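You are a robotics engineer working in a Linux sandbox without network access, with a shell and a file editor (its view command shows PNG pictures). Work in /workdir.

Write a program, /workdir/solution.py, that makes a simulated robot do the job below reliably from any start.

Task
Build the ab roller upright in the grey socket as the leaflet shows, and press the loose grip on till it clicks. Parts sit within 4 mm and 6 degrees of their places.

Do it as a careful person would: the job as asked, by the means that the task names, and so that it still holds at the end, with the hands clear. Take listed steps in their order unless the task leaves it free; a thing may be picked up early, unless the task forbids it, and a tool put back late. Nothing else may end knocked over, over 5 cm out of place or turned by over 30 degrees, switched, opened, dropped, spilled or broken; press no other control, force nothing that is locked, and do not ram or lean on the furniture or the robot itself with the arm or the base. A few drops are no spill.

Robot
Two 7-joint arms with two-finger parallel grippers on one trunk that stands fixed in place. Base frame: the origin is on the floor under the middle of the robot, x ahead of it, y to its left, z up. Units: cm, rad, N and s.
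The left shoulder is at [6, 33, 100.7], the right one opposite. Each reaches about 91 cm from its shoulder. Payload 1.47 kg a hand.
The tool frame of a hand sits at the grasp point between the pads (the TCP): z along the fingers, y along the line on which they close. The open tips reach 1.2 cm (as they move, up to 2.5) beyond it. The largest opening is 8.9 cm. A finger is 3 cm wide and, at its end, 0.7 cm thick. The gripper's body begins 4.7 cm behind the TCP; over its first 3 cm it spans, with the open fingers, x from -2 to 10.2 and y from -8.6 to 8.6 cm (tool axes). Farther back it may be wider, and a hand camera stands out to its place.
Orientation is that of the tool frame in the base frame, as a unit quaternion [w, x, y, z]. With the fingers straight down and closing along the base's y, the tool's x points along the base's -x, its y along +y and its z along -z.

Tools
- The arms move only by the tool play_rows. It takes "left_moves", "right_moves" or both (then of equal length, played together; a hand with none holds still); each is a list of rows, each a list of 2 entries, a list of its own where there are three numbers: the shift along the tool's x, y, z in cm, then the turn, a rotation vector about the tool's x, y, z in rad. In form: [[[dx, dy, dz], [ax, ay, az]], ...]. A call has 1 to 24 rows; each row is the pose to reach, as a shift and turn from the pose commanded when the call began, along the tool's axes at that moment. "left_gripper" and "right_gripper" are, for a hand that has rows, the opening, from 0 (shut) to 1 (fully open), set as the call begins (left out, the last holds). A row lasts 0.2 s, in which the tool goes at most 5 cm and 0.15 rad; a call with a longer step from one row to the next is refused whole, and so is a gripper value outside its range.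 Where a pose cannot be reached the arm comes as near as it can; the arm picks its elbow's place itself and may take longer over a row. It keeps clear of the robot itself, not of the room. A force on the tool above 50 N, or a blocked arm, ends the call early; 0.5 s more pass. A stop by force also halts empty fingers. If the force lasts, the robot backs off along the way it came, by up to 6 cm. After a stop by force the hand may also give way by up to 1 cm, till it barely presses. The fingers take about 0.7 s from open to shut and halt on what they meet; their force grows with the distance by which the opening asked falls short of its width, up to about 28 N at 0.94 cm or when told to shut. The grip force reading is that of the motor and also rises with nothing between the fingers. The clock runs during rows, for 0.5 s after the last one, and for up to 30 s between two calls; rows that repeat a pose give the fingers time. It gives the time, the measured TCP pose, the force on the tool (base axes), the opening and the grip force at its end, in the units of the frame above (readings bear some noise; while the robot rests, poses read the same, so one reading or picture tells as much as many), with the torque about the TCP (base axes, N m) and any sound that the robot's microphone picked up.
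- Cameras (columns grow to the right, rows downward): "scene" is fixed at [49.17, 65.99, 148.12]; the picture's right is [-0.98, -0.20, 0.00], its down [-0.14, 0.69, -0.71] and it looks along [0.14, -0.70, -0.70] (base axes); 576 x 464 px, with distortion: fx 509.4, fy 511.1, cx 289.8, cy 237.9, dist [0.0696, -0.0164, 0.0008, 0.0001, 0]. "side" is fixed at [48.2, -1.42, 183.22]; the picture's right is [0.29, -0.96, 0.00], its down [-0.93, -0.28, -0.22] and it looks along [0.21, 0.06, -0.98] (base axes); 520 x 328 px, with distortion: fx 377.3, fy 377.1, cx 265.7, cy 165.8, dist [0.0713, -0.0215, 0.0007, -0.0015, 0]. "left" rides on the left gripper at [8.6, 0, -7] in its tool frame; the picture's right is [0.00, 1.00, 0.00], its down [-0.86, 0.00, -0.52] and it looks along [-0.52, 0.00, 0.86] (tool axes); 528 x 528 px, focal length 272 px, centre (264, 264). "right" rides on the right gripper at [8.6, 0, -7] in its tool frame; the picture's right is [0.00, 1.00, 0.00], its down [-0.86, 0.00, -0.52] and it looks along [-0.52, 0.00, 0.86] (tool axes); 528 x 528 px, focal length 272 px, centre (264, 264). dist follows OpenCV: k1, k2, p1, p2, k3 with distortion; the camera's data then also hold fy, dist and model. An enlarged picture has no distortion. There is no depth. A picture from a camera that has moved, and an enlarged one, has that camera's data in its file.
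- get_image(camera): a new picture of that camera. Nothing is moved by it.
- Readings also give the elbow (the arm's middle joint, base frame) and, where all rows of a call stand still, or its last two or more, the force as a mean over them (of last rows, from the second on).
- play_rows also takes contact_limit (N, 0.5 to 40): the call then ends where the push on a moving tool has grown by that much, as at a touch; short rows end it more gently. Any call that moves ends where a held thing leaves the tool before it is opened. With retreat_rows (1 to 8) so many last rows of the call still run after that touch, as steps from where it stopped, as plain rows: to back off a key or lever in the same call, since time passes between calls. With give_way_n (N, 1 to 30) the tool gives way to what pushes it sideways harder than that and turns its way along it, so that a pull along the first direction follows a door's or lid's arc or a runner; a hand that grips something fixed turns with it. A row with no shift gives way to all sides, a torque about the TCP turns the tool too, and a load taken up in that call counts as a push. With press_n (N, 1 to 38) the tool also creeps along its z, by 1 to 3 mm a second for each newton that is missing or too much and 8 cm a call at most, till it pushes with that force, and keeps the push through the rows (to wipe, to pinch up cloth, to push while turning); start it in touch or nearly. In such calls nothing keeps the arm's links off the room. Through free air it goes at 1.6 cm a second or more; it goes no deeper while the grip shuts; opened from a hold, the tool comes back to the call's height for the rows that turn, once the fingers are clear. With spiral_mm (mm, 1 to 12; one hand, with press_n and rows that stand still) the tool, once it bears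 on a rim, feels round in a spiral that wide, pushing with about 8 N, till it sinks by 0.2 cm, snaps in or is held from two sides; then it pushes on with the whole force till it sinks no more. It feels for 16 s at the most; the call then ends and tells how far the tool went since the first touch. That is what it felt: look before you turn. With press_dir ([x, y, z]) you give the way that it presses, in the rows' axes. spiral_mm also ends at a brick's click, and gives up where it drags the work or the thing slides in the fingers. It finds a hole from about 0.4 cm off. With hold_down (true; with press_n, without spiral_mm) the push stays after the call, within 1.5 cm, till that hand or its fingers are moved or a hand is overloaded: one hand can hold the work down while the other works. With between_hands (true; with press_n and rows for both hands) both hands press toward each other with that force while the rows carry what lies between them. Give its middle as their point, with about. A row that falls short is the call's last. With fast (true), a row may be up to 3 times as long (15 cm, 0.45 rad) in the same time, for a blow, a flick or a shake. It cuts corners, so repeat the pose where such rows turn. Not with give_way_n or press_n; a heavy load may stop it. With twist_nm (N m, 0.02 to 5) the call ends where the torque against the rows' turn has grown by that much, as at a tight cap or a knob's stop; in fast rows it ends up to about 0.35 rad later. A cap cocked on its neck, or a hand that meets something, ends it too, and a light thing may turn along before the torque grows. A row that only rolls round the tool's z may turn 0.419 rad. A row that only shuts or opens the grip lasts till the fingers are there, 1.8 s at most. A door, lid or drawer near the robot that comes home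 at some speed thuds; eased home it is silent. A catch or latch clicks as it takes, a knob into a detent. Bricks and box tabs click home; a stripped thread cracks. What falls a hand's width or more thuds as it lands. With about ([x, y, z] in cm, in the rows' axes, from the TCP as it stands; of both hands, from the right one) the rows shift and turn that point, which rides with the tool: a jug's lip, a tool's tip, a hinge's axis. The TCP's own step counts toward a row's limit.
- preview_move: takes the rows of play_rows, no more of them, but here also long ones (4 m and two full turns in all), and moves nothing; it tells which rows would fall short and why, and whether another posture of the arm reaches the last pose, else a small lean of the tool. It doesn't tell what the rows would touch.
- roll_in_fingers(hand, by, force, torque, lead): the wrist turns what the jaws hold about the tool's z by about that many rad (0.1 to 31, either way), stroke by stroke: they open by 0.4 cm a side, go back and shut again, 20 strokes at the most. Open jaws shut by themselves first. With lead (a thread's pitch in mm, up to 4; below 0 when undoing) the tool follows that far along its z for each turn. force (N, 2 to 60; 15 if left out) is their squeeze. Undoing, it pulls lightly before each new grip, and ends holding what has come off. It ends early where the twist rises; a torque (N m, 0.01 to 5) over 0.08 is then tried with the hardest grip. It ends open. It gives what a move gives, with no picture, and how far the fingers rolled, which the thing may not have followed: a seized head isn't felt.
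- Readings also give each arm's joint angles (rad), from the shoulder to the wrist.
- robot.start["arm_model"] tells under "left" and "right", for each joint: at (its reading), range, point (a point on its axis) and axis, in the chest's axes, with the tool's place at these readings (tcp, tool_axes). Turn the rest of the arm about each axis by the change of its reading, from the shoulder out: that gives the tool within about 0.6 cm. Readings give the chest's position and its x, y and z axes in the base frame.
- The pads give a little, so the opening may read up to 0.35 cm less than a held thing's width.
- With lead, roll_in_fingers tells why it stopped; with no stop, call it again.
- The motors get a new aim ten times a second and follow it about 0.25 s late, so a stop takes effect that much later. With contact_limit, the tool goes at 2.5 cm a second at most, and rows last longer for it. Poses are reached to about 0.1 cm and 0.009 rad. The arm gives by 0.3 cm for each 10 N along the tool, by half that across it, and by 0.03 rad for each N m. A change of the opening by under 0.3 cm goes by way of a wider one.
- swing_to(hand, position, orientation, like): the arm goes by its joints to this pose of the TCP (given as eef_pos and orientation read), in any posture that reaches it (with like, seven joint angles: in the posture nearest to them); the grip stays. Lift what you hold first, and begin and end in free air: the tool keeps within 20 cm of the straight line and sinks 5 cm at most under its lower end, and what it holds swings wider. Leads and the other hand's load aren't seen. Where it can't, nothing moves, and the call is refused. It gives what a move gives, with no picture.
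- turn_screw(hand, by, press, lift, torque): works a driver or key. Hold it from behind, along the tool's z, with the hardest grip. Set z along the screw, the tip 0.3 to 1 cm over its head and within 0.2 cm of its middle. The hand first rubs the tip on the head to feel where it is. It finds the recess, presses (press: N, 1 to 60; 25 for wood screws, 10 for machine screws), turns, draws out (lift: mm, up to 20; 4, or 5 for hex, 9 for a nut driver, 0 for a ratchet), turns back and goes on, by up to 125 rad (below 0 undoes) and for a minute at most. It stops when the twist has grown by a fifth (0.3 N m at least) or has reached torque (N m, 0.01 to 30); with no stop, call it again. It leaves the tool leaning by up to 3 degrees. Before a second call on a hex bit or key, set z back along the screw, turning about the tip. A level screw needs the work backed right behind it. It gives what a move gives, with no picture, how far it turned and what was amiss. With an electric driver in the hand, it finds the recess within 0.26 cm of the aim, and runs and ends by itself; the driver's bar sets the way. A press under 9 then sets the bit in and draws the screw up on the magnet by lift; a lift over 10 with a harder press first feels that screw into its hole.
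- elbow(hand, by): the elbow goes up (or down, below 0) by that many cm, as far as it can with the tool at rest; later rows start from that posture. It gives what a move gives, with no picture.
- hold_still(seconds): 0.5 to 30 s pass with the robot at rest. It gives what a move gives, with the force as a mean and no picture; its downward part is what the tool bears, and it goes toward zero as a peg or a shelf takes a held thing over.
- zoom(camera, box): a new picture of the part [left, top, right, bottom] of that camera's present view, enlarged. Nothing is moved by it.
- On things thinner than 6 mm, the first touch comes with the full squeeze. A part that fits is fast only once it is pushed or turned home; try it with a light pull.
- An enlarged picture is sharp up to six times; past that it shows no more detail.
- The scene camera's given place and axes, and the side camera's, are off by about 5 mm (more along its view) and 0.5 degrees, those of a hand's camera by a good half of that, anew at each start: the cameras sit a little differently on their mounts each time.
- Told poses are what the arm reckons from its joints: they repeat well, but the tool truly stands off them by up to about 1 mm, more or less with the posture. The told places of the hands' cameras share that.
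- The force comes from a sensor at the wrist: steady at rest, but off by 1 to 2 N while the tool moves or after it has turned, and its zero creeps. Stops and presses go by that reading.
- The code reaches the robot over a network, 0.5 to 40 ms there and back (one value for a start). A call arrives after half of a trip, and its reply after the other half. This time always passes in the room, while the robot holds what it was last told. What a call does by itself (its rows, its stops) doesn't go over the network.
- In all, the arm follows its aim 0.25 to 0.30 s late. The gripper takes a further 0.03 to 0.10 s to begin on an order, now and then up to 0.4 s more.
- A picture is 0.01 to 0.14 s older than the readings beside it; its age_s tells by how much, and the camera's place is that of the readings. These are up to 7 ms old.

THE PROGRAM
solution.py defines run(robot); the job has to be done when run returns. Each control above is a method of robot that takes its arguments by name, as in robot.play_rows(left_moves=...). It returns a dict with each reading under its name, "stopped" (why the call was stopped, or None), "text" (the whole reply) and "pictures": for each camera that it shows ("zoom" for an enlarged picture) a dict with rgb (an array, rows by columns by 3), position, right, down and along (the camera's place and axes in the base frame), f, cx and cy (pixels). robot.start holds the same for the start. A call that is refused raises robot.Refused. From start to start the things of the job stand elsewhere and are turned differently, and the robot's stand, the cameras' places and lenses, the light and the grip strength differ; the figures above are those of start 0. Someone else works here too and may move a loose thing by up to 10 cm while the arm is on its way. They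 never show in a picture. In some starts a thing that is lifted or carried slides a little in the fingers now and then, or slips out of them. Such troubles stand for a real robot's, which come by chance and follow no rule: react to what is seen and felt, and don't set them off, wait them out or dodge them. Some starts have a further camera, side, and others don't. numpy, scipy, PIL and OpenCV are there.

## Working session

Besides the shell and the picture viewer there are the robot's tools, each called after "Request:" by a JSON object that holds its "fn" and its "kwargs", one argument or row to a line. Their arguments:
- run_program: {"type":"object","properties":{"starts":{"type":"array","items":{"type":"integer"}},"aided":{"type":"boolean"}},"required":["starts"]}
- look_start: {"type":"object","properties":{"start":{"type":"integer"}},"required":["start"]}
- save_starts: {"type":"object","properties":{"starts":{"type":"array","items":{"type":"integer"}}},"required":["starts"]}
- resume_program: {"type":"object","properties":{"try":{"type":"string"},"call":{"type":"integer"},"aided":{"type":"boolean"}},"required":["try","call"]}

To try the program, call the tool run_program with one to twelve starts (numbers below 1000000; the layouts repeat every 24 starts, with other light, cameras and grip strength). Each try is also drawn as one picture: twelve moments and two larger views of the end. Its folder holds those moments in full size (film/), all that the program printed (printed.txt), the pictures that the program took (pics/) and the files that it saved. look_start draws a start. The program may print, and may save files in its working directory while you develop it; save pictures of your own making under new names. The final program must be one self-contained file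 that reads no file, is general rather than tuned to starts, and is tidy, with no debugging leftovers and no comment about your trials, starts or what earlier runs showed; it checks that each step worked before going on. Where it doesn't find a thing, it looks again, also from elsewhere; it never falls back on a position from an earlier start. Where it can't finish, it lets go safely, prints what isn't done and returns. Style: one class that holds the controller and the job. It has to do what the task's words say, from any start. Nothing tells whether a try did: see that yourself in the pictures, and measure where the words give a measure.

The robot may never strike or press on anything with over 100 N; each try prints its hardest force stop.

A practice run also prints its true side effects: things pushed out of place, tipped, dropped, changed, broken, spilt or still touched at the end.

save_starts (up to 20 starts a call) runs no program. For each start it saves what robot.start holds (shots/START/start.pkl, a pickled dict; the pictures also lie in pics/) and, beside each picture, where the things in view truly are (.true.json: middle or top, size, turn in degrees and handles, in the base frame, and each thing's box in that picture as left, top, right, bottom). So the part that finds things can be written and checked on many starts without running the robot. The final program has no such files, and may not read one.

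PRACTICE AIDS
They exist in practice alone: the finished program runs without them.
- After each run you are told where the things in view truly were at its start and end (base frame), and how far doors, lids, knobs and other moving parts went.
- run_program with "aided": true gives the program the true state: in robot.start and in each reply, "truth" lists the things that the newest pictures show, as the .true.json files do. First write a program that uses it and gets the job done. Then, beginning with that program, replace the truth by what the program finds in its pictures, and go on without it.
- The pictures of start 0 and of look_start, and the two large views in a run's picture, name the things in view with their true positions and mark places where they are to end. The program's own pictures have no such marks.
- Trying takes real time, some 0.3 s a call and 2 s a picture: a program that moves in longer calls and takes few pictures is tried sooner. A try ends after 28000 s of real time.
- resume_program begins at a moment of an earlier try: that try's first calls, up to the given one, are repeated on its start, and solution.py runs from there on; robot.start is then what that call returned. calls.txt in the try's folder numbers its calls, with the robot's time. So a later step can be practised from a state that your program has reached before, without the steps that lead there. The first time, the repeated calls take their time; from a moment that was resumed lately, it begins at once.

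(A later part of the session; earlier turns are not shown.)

View /tmp/sc0.png

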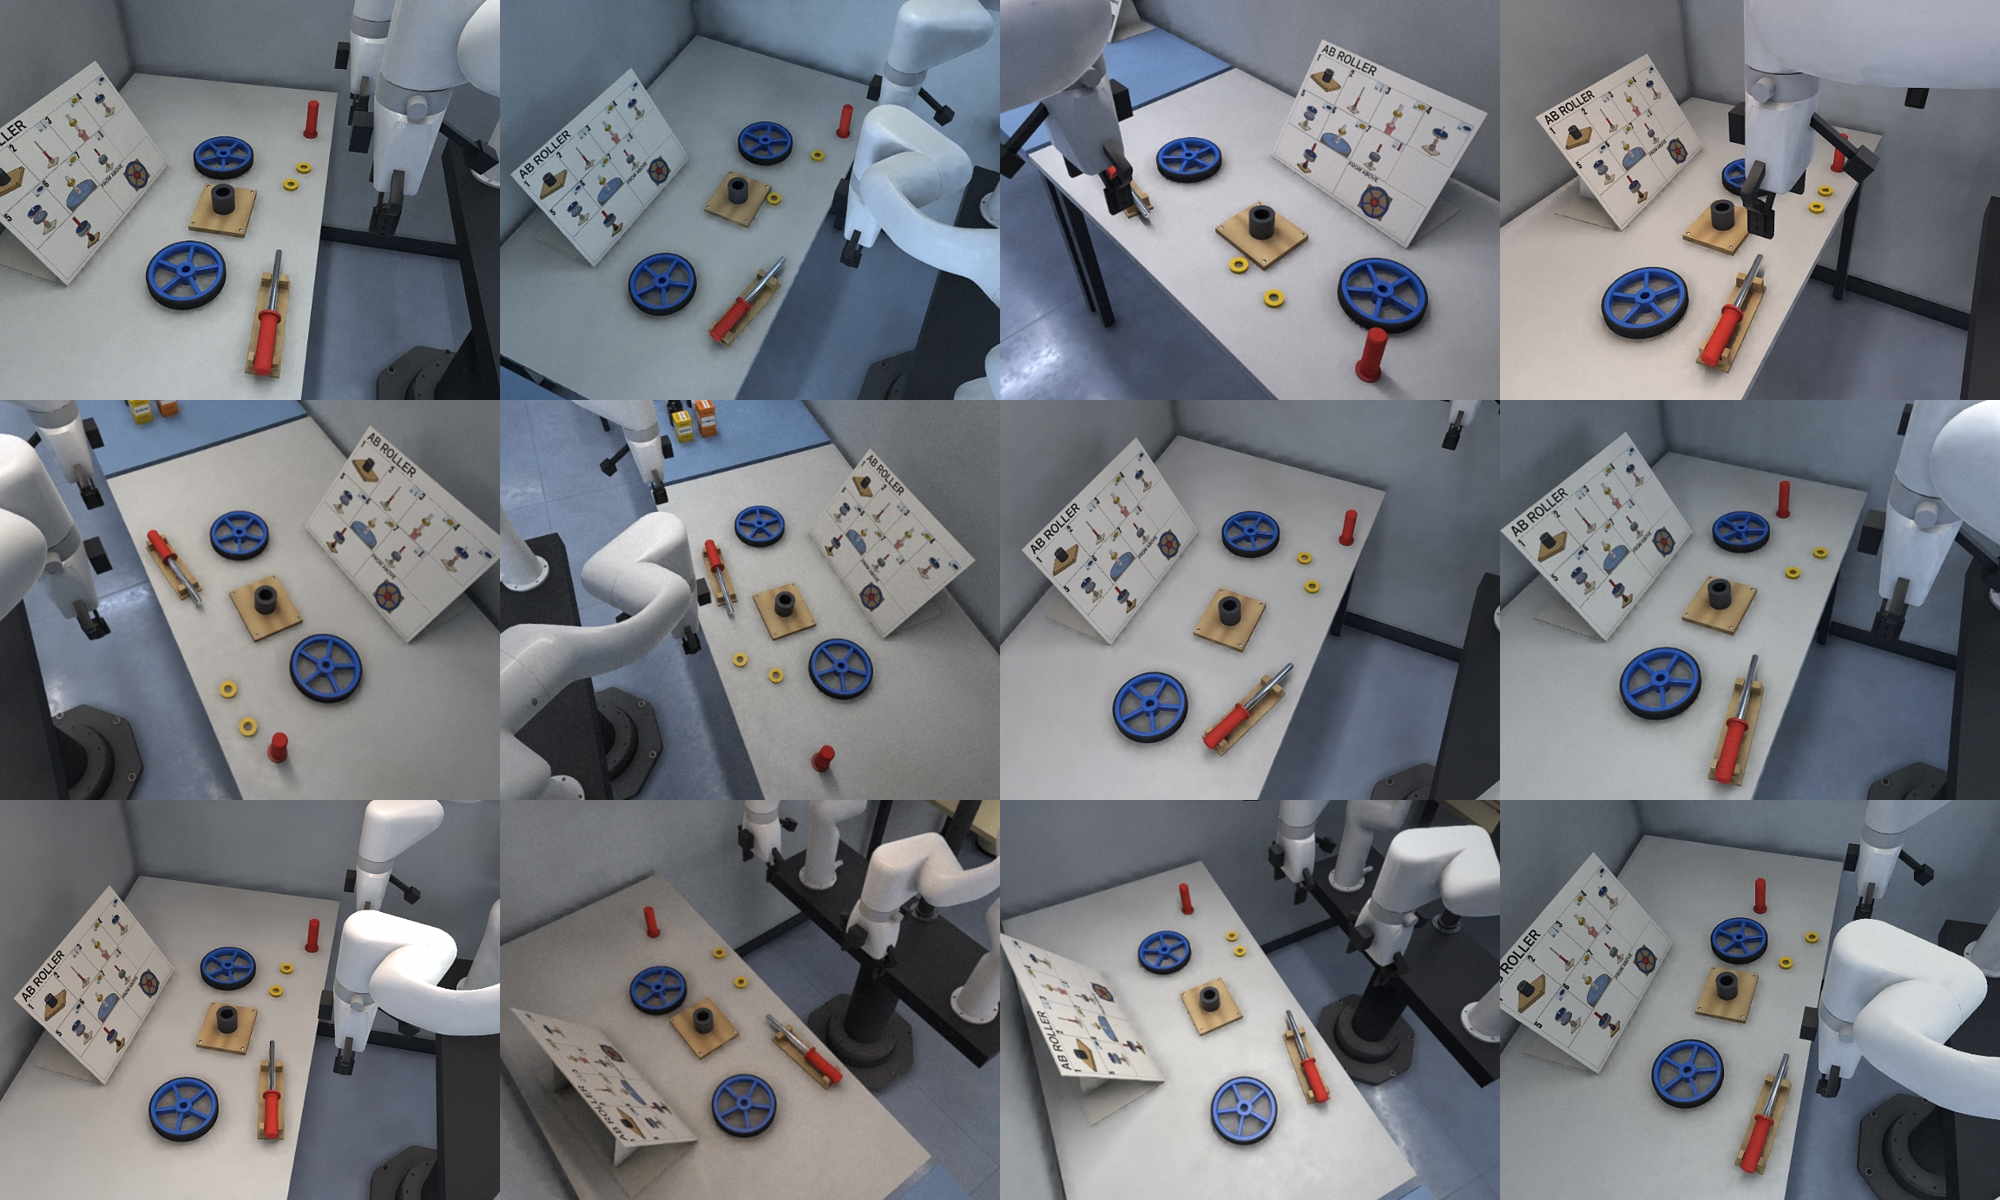

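View /tmp/sc1.png

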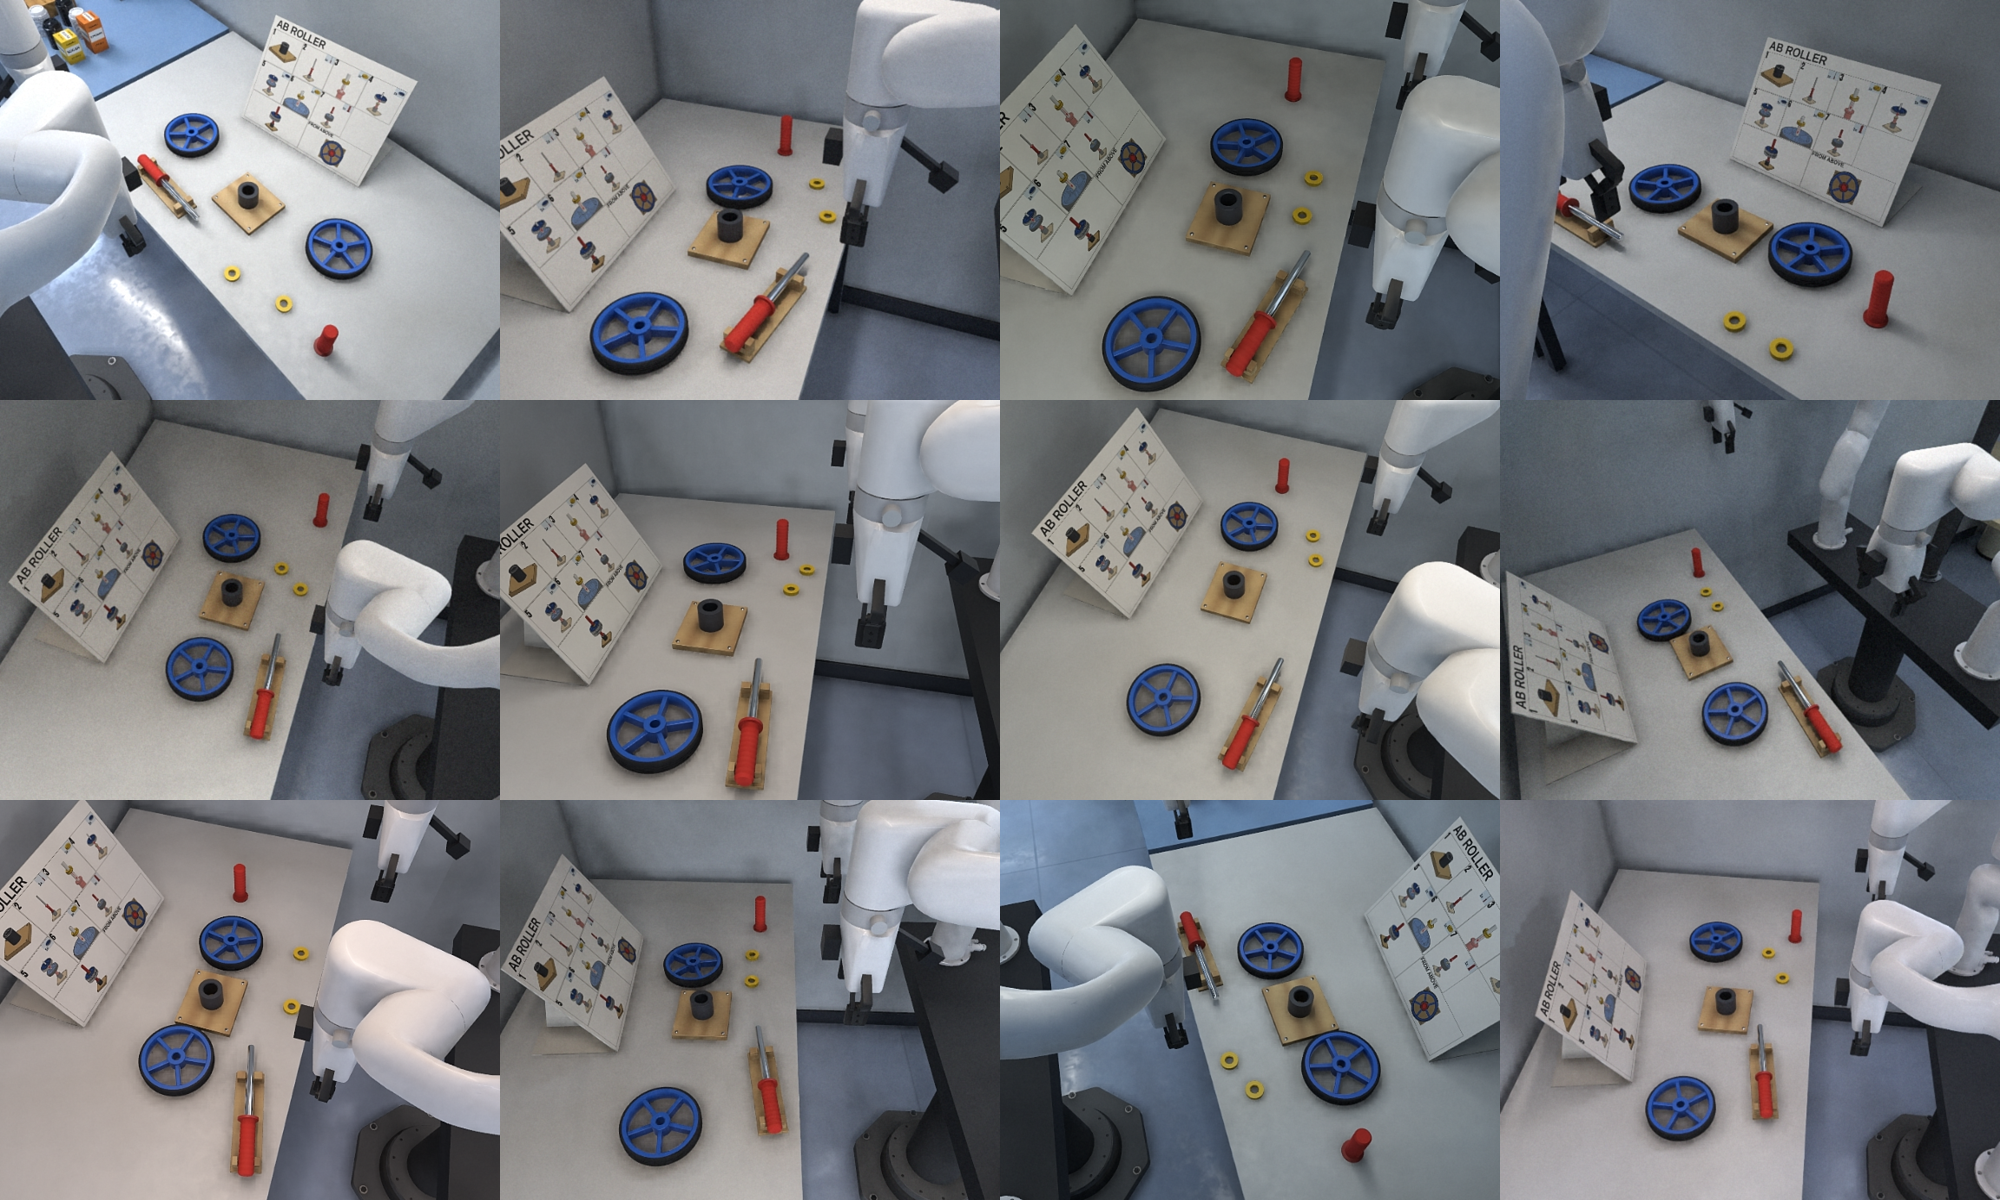

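```bash
cd /workdir; cat > solution.py <<'E'
import numpy as np, pickle
from PIL import Image
def proj(p,X):
    d=np.array(X)-p['position']; z=d@p['along']
    return np.array([p['cx']+p['f']*(d@p['right'])/z,p['cy']+p['f']*(d@p['down'])/z])
def run(robot):
    print([a for a in dir(robot) if not a.startswith('_')])
    p=robot.start['pictures']['scene']; h,w=p['rgb'].shape[:2]; print(h,w)
    print(robot.start.get('truth'))
    sx=w/500; sy=h/400
    def z(name,box,cam='scene'):
        r=robot.zoom(camera=cam,box=[int(b) for b in box])
        print(name,r['text'],{k:(v if k!='rgb' else v.shape) for k,v in r['pictures']['zoom'].items()})
        Image.fromarray(r['pictures']['zoom']['rgb']).save(name+'.png')
        pickle.dump(r,open(name+'.pkl','wb'))
    z('leaf',[235*sx,30*sy,450*sx,230*sy])
    z('leaf1',[245*sx,50*sy,345*sx,130*sy])
    z('leaf2',[330*sx,70*sy,440*sx,160*sy])
    z('leaf3',[240*sx,90*sy,340*sx,185*sy])
    z('leaf4',[300*sx,125*sy,400*sx,215*sy])
    for n,X,r in [('sock',[70,-7,78],55),('wheel',[74.2,-24,75.5],60),('ring',[53.2,-22.1,74.5],40),('grip',[68.2,-40.7,79],45),('axle',[55,14,77],55)]:
        c=proj(p,X); z(n,[c[0]-r,c[1]-r,c[0]+r,c[1]+r])
    r=robot.play_rows(left_moves=[[[0,0,-1],[0,0,0]]],left_gripper=0.5)
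    print({k:v for k,v in r.items() if k!='pictures'}, list(r['pictures']))
    r=robot.preview_move(left_moves=[[[-60,0,-1],[0,0,0]]])
    print(r)
    r=robot.hold_still(seconds=0.5); print(r)
    r=robot.get_image(camera='left'); print({k:v for k,v in r.items() if k!='pictures'}, list(r['pictures']))
E
```

```text
(no output)
```

Request:
{"fn": "run_program", "kwargs": {
  "starts": [15],
  "aided": true
}}

```text
start 15: the program ran to its end; ended at 4 s after 14 calls; force stops 0; side effects: none; picture: runs/003_start15/film.png
truly, at the start (base frame, cm): roller axle middle [54.9, 19.4, 77.5], turned -1.0 degrees; spacer ring middle [53.2, -22.1, 74.5], turned -48.0 degrees; roller wheel middle [73.5, 13.3, 75.5], turned -173.0 degrees; roller wheel middle [74.2, -24.0, 75.5], turned -45.0 degrees; spacer ring middle [53.3, -31.5, 74.5], turned -38.0 degrees; roller grip middle [68.2, -40.7, 79.2], turned -55.0 degrees; axle rest middle [55.0, 21.4, 75.7], turned -91.0 degrees
truly, at the end (base frame, cm): roller axle middle [54.9, 19.4, 77.5], turned -1.0 degrees; spacer ring middle [53.2, -22.1, 74.5], turned -48.0 degrees; roller wheel middle [73.5, 13.3, 75.5], turned -173.0 degrees; roller wheel middle [74.2, -24.0, 75.5], turned -45.0 degrees; spacer ring middle [53.3, -31.5, 74.5], turned -38.0 degrees; roller grip middle [68.2, -40.7, 79.2], turned -55.0 degrees; axle rest middle [55.0, 21.4, 75.7], turned -91.0 degrees
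 -2.716], 'left_elbow': [1.9, 37.99, 129.8], 'right_eef_pos': [37.19, -12.29, 106.88], 'right_orientation': [0.0, 0.0, 1.0, 0.0], 'right_ft_force': [-0.2, 0.0, 0.0], 'right_mean force': [-0.2, 0.07, 0.07], 'right_moment': [0.01, -0.03, 0.01], 'right_grip_width': 8.88, 'right_gripper_force': 0.1, 'right_joint angles': [1.086, -0.393, -0.407, 2.101, -0.154, 1.405, -2.409], 'right_elbow': [4.7, -39.89, 129.61], 'chest position': [0.01, -0.0, 100.68], 'chest axes': [[1.0, 0.0, 0.0], [0.0, 1.0, 0.0], [0.0, 0.0, 1.0]], 'truth': [{'name': 'roller axle', 'centre': [54.9, 19.4, 77.5], 'size': [4.2, 4.2, 26.1], 'yaw': -1.0, 'tilt': 90, 'foot_top_z': [75.3, 79.7]}, {'name': 'spacer ring', 'centre': [53.2, -22.1, 74.5], 'size': [3.8, 3.8, 1.0], 'yaw': -48.0, 'tilt': 0, 'foot_top_z': [74.0, 75.0]}, {'name': 'roller wheel', 'centre': [73.5, 13.3, 75.5], 'size': [16.0, 16.0, 3.0], 'yaw': -173.0, 'tilt': 0, 'foot_top_z': [74.0, 77.0]}, {'name': 'roller wheel', 'centre': [74.2, -24.0, 75.5], 'size': [16.0, 16.0, 3.0], 'yaw': -45.0, 'tilt': 0, 'foot_top_z': [74.0, 77.0]}, {'name': 'spacer ring', 'centre': [53.3, -31.5, 74.5], 'size': [3.8, 3.8, 1.0], 'yaw': -38.0, 'tilt': 0, 'foot_top_z': [74.0, 75.0]}, {'name': 'roller grip', 'centre': [68.2, -40.7, 79.2], 'size': [4.2, 4.2, 10.5], 'yaw': -55.0, 'tilt': 0, 'foot_top_z': [74.0, 84.5]}, {'name': 'axle rest', 'centre': [55.0, 21.4, 75.7], 'size': [20.0, 6.0, 3.5], 'yaw': -91.0, 'tilt': 0, 'foot_top_z': [74.0, 77.5]}], 'pictures': {}}
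{'stopped': None, 'text': 'taken', 'taken': '', 'truth': [{'name': 'roller axle', 'centre': [54.9, 19.4, 77.5], 'size': [4.2, 4.2, 26.1], 'yaw': -1.0, 'tilt': 90, 'foot_top_z': [75.3, 79.7]}, {'name': 'spacer ring', 'centre': [53.2, -22.1, 74.5], 'size': [3.8, 3.8, 1.0], 'yaw': -48.0, 'tilt': 0, 'foot_top_z': [74.0, 75.0]}, {'name': 'roller wheel', 'centre': [73.5, 13.3, 75.5], 'size': [16.0, 16.0, 3.0], 'yaw': -173.0, 'tilt': 0, 'foot_top_z': [74.0, 77.0]}, {'name': 'roller wheel', 'centre': [74.2, -24.0, 75.5], 'size': [16.0, 16.0, 3.0], 'yaw': -45.0, 'tilt': 0, 'foot_top_z': [74.0, 77.0]}, {'name': 'spacer ring', 'centre': [53.3, -31.5, 74.5], 'size': [3.8, 3.8, 1.0], 'yaw': -38.0, 'tilt': 0, 'foot_top_z': [74.0, 75.0]}, {'name': 'roller grip', 'centre': [68.2, -40.7, 79.2], 'size': [4.2, 4.2, 10.5], 'yaw': -55.0, 'tilt': 0, 'foot_top_z': [74.0, 84.5]}, {'name': 'axle rest', 'centre': [55.0, 21.4, 75.7], 'size': [20.0, 6.0, 3.5], 'yaw': -91.0, 'tilt': 0, 'foot_top_z': [74.0, 77.5]}]} ['left']
```

```bash
cd /workdir; ls -R runs/003_start15; cut -c1-1500 runs/003_start15/printed.txt; cat runs/003_start15/calls.txt
```

```text
runs/003_start15:
axle.pkl
axle.png
calls.txt
film
film.png
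grip.pkl
grip.png
leaf.pkl
leaf.png
leaf1.pkl
leaf1.png
leaf2.pkl
leaf2.png
leaf3.pkl
leaf3.png
leaf4.pkl
leaf4.png
pics
printed.txt
ring.pkl
ring.png
sock.pkl
sock.png
solution.py
wheel.pkl
wheel.png

runs/003_start15/film:
00_0s.png
01_0s.png
02_0s.png
03_0s.png
04_0s.png
05_0s.png
06_4s.png
07_4s.png
08_4s.png
09_4s.png
10_4s.png
11_4s.png

runs/003_start15/pics:
000_left.json
000_left.png
000_right.json
000_right.png
000_scene.json
000_scene.png
000_side.json
000_side.png
001_zoom.json
001_zoom.png
002_zoom.json
002_zoom.png
003_zoom.json
003_zoom.png
004_zoom.json
004_zoom.png
005_zoom.json
005_zoom.png
006_zoom.json
006_zoom.png
007_zoom.json
007_zoom.png
008_zoom.json
008_zoom.png
009_zoom.json
009_zoom.png
010_zoom.json
010_zoom.png
014_left.json
014_left.png
['Refused', 'start']
464 576
[{'name': 'roller axle', 'centre': [54.9, 19.4, 77.5], 'size': [4.2, 4.2, 26.1], 'yaw': -1.0, 'tilt': 90, 'foot_top_z': [75.3, 79.7]}, {'name': 'spacer ring', 'centre': [53.2, -22.1, 74.5], 'size': [3.8, 3.8, 1.0], 'yaw': -48.0, 'tilt': 0, 'foot_top_z': [74.0, 75.0]}, {'name': 'roller wheel', 'centre': [73.5, 13.3, 75.5], 'size': [16.0, 16.0, 3.0], 'yaw': -173.0, 'tilt': 0, 'foot_top_z': [74.0, 77.0]}, {'name': 'roller wheel', 'centre': [74.2, -24.0, 75.5], 'size': [16.0, 16.0, 3.0], 'yaw': -45.0, 'tilt': 0, 'foot_top_z': [74.0, 77.0]}, {'name': 'spacer ring', 'centre': [53.3, -31.5, 74.5], 'size': [3.8, 3.8, 1.0], 'yaw': -38.0, 'tilt': 0, 'foot_top_z': [74.0, 75.0]}, {'name': 'roller grip', 'centre': [68.2, -40.7, 79.2], 'size': [4.2, 4.2, 10.5], 'yaw': -55.0, 'tilt': 0, 'foot_top_z': [74.0, 84.5]}, {'name': 'axle rest', 'centre': [55.0, 21.4, 75.7], 'size': [20.0, 6.0, 3.5], 'yaw': -91.0, 'tilt': 0, 'foot_top_z': [74.0, 77.5]}]
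leaf 2.00 times; it has an f, cx and cy of its own {'position': array([  9.88, -58.  , 142.9 ]), 'right': array([ 0.5947, -0.804 ,  0.    ]), 'down': array([-0.4967, -0.3674, -0.7864]), 'along': array([ 0.6322,  0.4676, -0.6178]), 'f': 1177.3, 'cx': 81.3, 'cy': 404.5, 'age_s': 0.087, 'rgb': (461, 576, 3)}
leaf1 5.01 times; it has an f, cx and cy of its own {'position': array([  9.88, -58.  , 142.9 ]), 'right': array([ 0.5947, -0.804 ,  0.    ]), 'down': array([-0.4967, -0.3674, -0.7864]), 'along': array([ 0.6322,  0.4676, -0.6178]), 'f': 2940.2, 'cx': 39.9, 'cy': 897.7, 'age_s': 0.068, 'rgb': (461, 576, 3)}
leaf2 4.46 times; it has an f, cx and cy of its own {'position': array([  9.88, -58.  , 142.9 ]), 'right': array([ 0.5947, -0.804 ,  0.    ]), 'down': array([-0.4967, -0.3674, -0.7864]), 'along': array([ 0.6322,  0.4676, -0.6178]), 'f': 2621.2, 'cx': -390.2, 'cy': 694.2, 'age_s': 0.058, 'rgb': (461, 576, 3)}
leaf3 4.22 times; it has an f, cx and cy of its own {'position': array([  9.88, -58.  , 142.9 ]), 'right': array([ 0.5947, -0.804 ,  0.    ]), 'down': array([-0.4967, -0.3674, -0.7864]), 'along': array([ 0.6322,  0.4676, -0.6178]), 'f': 2476.2, 'cx': 104.2, 'cy': 561.0, 'age_s': 0.115, 'rgb': (461, 576, 3)}
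leaf4 4.45 times; it has an f, cx and cy of its own {'position': array([  9.88, -58.  , 142.9 ]), 'right': array([ 0.5947, -0.804 ,  0.    ]), 'down': array([-0.4967, -0.3674, -0.7864]), 'along': array([ 0.6322,  0.4676, -0.6178]), 'f': 2615.0, 'cx': -211.5, 'cy': 411.6, 'age_s': 0.105, 'rgb': (461, 576, 3)}
sock 4.21 times; it has an f, cx and cy of its own {'position': array([  9.88, -58.  , 142.9 ]), 'right': array([ 0.5947, -0.804 ,  0.    ]), 'down': array([-0.4967, -0.3674, -0.7864]), 'along': array([ 0.6322,  0.4676, -0.6178]), 'f': 2470.6, 'cx': 417.2, 'cy': 175.7, 'age_s': 0.076, 'rgb': (461, 576, 3)}
wheel 3.86 times; it has an f, cx and cy of its own {'position': array([  9.88, -58.  , 142.9 ]), 'right': array([ 0.5947, -0.804 ,  0.    ]), 'down': array([-0.4967, -0.3674, -0.7864]), 'along': array([ 0.6322,  0.4676, -0.6178]), 'f': 2267.5, 'cx': 37.0, 'cy': 34.3, 'age_s': 0.076, 'rgb': (461, 576, 3)}
ring 5.84 times; it has an f, cx and cy of its own {'position': array([  9.88, -58.  , 142.9 ]), 'right': array([ 0.5947, -0.804 ,  0.    ]), 'down': array([-0.4967, -0.3674, -0.7864]), 'along': array([ 0.6322,  0.4676, -0.6178]), 'f': 3430.6, 'cx': 414.9, 'cy': -517.7, 'age_s': 0.076, 'rgb': (461, 576, 3)}
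grip 5.16 times; it has an f, cx and cy of its own {'position': array([  9.88, -58.  , 142.9 ]), 'right': array([ 0.5947, -0.804 ,  0.    ]), 'down': array([-0.4967, -0.3674, -0.7864]), 'along': array([ 0.6322,  0.4676, -0.6178]), 'f': 3031.7, 'cx': -451.2, 'cy': -296.3, 'age_s': 0.097, 'rgb': (461, 576, 3)}
axle 4.22 times; it has an f, cx and cy of its own {'position': array([  9.88, -58.  , 142.9 ]), 'right': array([ 0.5947, -0.804 ,  0.    ]), 'down': array([-0.4967, -0.3674, -0.7864]), 'along': array([ 0.6322,  0.4676, -0.6178]), 'f': 2478.0, 'cx': 1032.1, 'cy': 163.0, 'age_s': 0.107, 'rgb': (461, 576, 3)}
{'stopped': None, 'text': "t: 3.3\nleft_eef_pos: [41.14, 21.21, 104.58]\nleft_orientation: [-0.001, -0.001, 1.0, 0.0]\nleft_ft_force: [0.1, 0.1, 0.0]\nleft_moment: [-0.02, 0.02, 0.0]\nleft_grip_width: 4.44\nleft_gripper_force: 0.1\nleft_joint angles: [0.661, -0.384, -0.283, 2.176, -0.106, 1.337, -2.716]\nleft_elbow: [1.9, 37.99, 129.8]\nright_eef_pos: [37.19, -12.29, 106.88]\nright_orientation: [0.0, 0.0, 1.0, 0.0]\nright_ft_force: [-0.1, 0.0, 0.2]\nright_moment: [0.0, -0.02, 0.01]\nright_grip_width: 8.88\nright_gripper_force: 0.0\nright_joint angles: [1.086, -0.393, -0.407, 2.101, -0.154, 1.405, -2.409]\nright_elbow: [4.7, -39.89, 129.61]\nleft joints allow a turn about the tool's z of: [0.349, -6.283]\nchest position: [0.01, -0.0, 100.68]\nchest axes: [[1.0, 0.0, 0.0], [0.0, 1.0, 0.0], [0.0, 0.0, 1.0]]", 't': 3.3, 'left_eef_pos': [41.14, 21.21, 104.58], 'left_orientation': [-0.001, -0.001, 1.0, 0.0], 'left_ft_force': [0.1, 0.1, 0.0], 'left_moment': [-0.02, 0.02, 0.0], 'left_grip_width': 4.44, 'left_gripper_force': 0.1, 'left_joint angles': [0.661, -0.384, -0.283, 2.176, -0.106, 1.337, -2.716], 'left_elbow': [1.9, 37.99, 129.8], 'right_eef_pos': [37.19, -12.29, 106.88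], 'right_orientation': [0.0, 0.0, 1.0, 0.0], 'right_ft_force': [-0.1, 0.0, 0.2], 'right_moment': [0.0, -0.02, 0.01], 'right_grip_width': 8.88, 'right_gripper_force': 0.0, 'right_joint angles': [1.086, -0.393, -0.407, 2.101, -0.154, 1.405, -2.409], 'right_elbow': [4.7, -39.89, 129.61], "left joints allow a turn 
{'stopped': None, 'text': 'left hand would fall short: row 1 (row 1: joint 7 at its end (1 is at the shoulder); short by 30.6 cm and 0.0 rad; no clear posture reaches the last pose from here)', 'left hand would fall short': 'row 1 (row 1: joint 7 at its end (1 is at the shoulder); short by 30.6 cm and 0.0 rad; no clear posture reaches the last pose from here)', 'truth': [{'name': 'roller axle', 'centre': [54.9, 19.4, 77.5], 'size': [4.2, 4.2, 26.1], 'yaw': -1.0, 'tilt': 90, 'foot_top_z': [75.3, 79.7]}, {'name': 'spacer ring', 'centre': [53.2, -22.1, 74.5], 'size': [3.8, 3.8, 1.0], 'yaw': -48.0, 'tilt': 0, 'foot_top_z': [74.0, 75.0]}, {'name': 'roller wheel', 'centre': [73.5, 13.3, 75.5], 'size': [16.0, 16.0, 3.0], 'yaw': -173.0, 'tilt': 0, 'foot_top_z': [74.0, 77.0]}, {'name': 'roller wheel', 'centre': [74.2, -24.0, 75.5], 'size': [16.0, 16.0, 3.0], 'yaw': -45.0, 'tilt': 0, 'foot_top_z': [74.0, 77.0]}, {'name': 'spacer ring', 'centre': [53.3, -31.5, 74.5], 'size': [3.8, 3.8, 1.0], 'yaw': -38.0, 'tilt': 0, 'foot_top_z': [74.0, 75.0]}, {'name': 'roller grip', 'centre': [68.2, -40.7, 79.2], 'size': [4.2, 4.2, 10.5], 'yaw': -55.0, 'tilt': 0, 'foot_top_z': [74.0, 84.5]}, {'name': 'axle rest', 'centre': [55.0, 21.4, 75.7], 'size': [20.0, 6.0, 3.5], 'yaw': -91.0, 'tilt': 0, 'foot_top_z': [74.0, 77.5]}], 'pictures': {}}
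{'stopped': None, 'text': 't: 4.4\nleft_eef_pos: [41.14, 21.21, 104.57]\nleft_orientation: [-0.001, -0.001, 1.0, 0.0]\nleft_ft_force: [0.0, 0.2, 0.2]\nleft_mean force: [0.0, 0.1, 0.1]\nleft_moment: [-0.03, -0.01, 0.0]\nleft_grip_width: 4.44\nleft_gripper_force: 0.1\nleft_joint angles: [0.661, -0.384, -0.283, 2.176, -0.106, 1.337, -2.716]\nleft_elbow: [1.9, 37.99, 129.8]\nright_eef_pos: [37.19, -12.29, 106.88]\nright_orientation: [0.0, 0.0, 1.0, 0.0]\nright_ft_force: [-0.2, 0.0, 0.0]\nright_mean force: [-0.2, 0.07, 0.07]\nright_moment: [0.01, -0.03, 0.01]\nright_grip_width: 8.88\nright_gripper_force: 0.1\nright_joint angles: [1.086, -0.393, -0.407, 2.101, -0.154, 1.405, -2.409]\nright_elbow: [4.7, -39.89, 129.61]\nchest position: [0.01, -0.0, 100.68]\nchest axes: [[1.0, 0.0, 0.0], [0.0, 1.0, 0.0], [0.0, 0.0, 1.0]]', 't': 4.4, 'left_eef_pos': [41.14, 21.21, 104.57], 'left_orientation': [-0.001, -0.001, 1.0, 0.0], 'left_ft_force': [0.0, 0.2, 0.2], 'left_mean force': [0.0, 0.1, 0.1], 'left_moment': [-0.03, -0.01, 0.0], 'left_grip_width': 4.44, 'left_gripper_force': 0.1, 'left_joint angles': [0.661, -0.384, -0.283, 2.176, -0.106, 1.337, -2.716], 'left_elbow': [1.9, 37.99, 129.8], 'right_eef_pos': [37.19, -12.29, 106.88], 'right_orientation': [0.0, 0.0, 1.0, 0.0], 'right_ft_force': [-0.2, 0.0, 0.0], 'right_mean force': [-0.2, 0.07, 0.07], 'right_moment': [0.01, -0.03, 0.01], 'right_grip_width': 8.88, 'right_gripper_force': 0.1, 'right_joint angles': [1.086, -0.393, -0.407, 2.101, -
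{'stopped': None, 'text': 'taken', 'taken': '', 'truth': [{'name': 'roller axle', 'centre': [54.9, 19.4, 77.5], 'size': [4.2, 4.2, 26.1], 'yaw': -1.0, 'tilt': 90, 'foot_top_z': [75.3, 79.7]}, {'name': 'spacer ring', 'centre': [53.2, -22.1, 74.5], 'size': [3.8, 3.8, 1.0], 'yaw': -48.0, 'tilt': 0, 'foot_top_z': [74.0, 75.0]}, {'name': 'roller wheel', 'centre': [73.5, 13.3, 75.5], 'size': [16.0, 16.0, 3.0], 'yaw': -173.0, 'tilt': 0, 'foot_top_z': [74.0, 77.0]}, {'name': 'roller wheel', 'centre': [74.2, -24.0, 75.5], 'size': [16.0, 16.0, 3.0], 'yaw': -45.0, 'tilt': 0, 'foot_top_z': [74.0, 77.0]}, {'name': 'spacer ring', 'centre': [53.3, -31.5, 74.5], 'size': [3.8, 3.8, 1.0], 'yaw': -38.0, 'tilt': 0, 'foot_top_z': [74.0, 75.0]}, {'name': 'roller grip', 'centre': [68.2, -40.7, 79.2], 'size': [4.2, 4.2, 10.5], 'yaw': -55.0, 'tilt': 0, 'foot_top_z': [74.0, 84.5]}, {'name': 'axle rest', 'centre': [55.0, 21.4, 75.7], 'size': [20.0, 6.0, 3.5], 'yaw': -91.0, 'tilt': 0, 'foot_top_z': [74.0, 77.5]}]} ['left']
1 0.1 s zoom
2 0.2 s zoom
3 0.4 s zoom
4 0.6 s zoom
5 0.8 s zoom
6 1.0 s zoom
7 1.2 s zoom
8 1.4 s zoom
9 1.6 s zoom
10 1.8 s zoom
11 3.3 s play_rows
12 3.4 s preview_move
13 4.4 s hold_still
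14 4.4 s get_image
```

View /workdir/runs/003_start15/leaf.png

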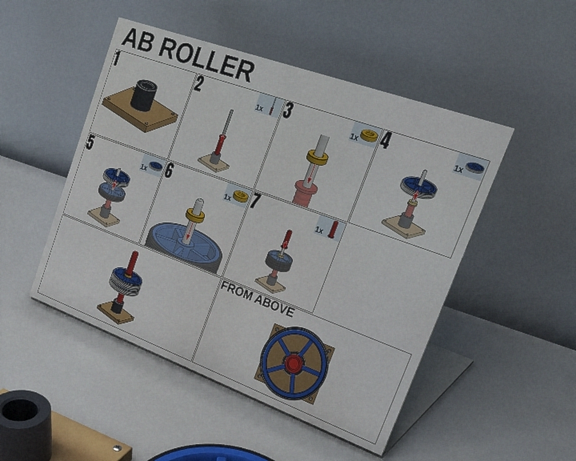

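```bash
cd /workdir; cat > /tmp/mont.py <<'E'
import sys
from PIL import Image
out=sys.argv[1]; cols=int(sys.argv[2]); sc=float(sys.argv[3]); fs=sys.argv[4:]
ims=[Image.open(f).convert('RGB') for f in fs]
ims=[i.resize((int(i.width*sc),int(i.height*sc)),Image.LANCZOS) for i in ims]
w=max(i.width for i in ims);h=max(i.height for i in ims)
W=Image.new('RGB',(cols*w,-(-len(ims)//cols)*h))
for k,i in enumerate(ims): W.paste(i,((k%cols)*w,(k//cols)*h))
W.save(out)
E
R=runs/003_start15; python /tmp/mont.py /tmp/a.png 2 1.5 $R/leaf[1-4].png;python /tmp/mont.py /tmp/b.png 3 1 $R/{sock,wheel,ring,grip,axle}.png
```

```text
(no output)
```

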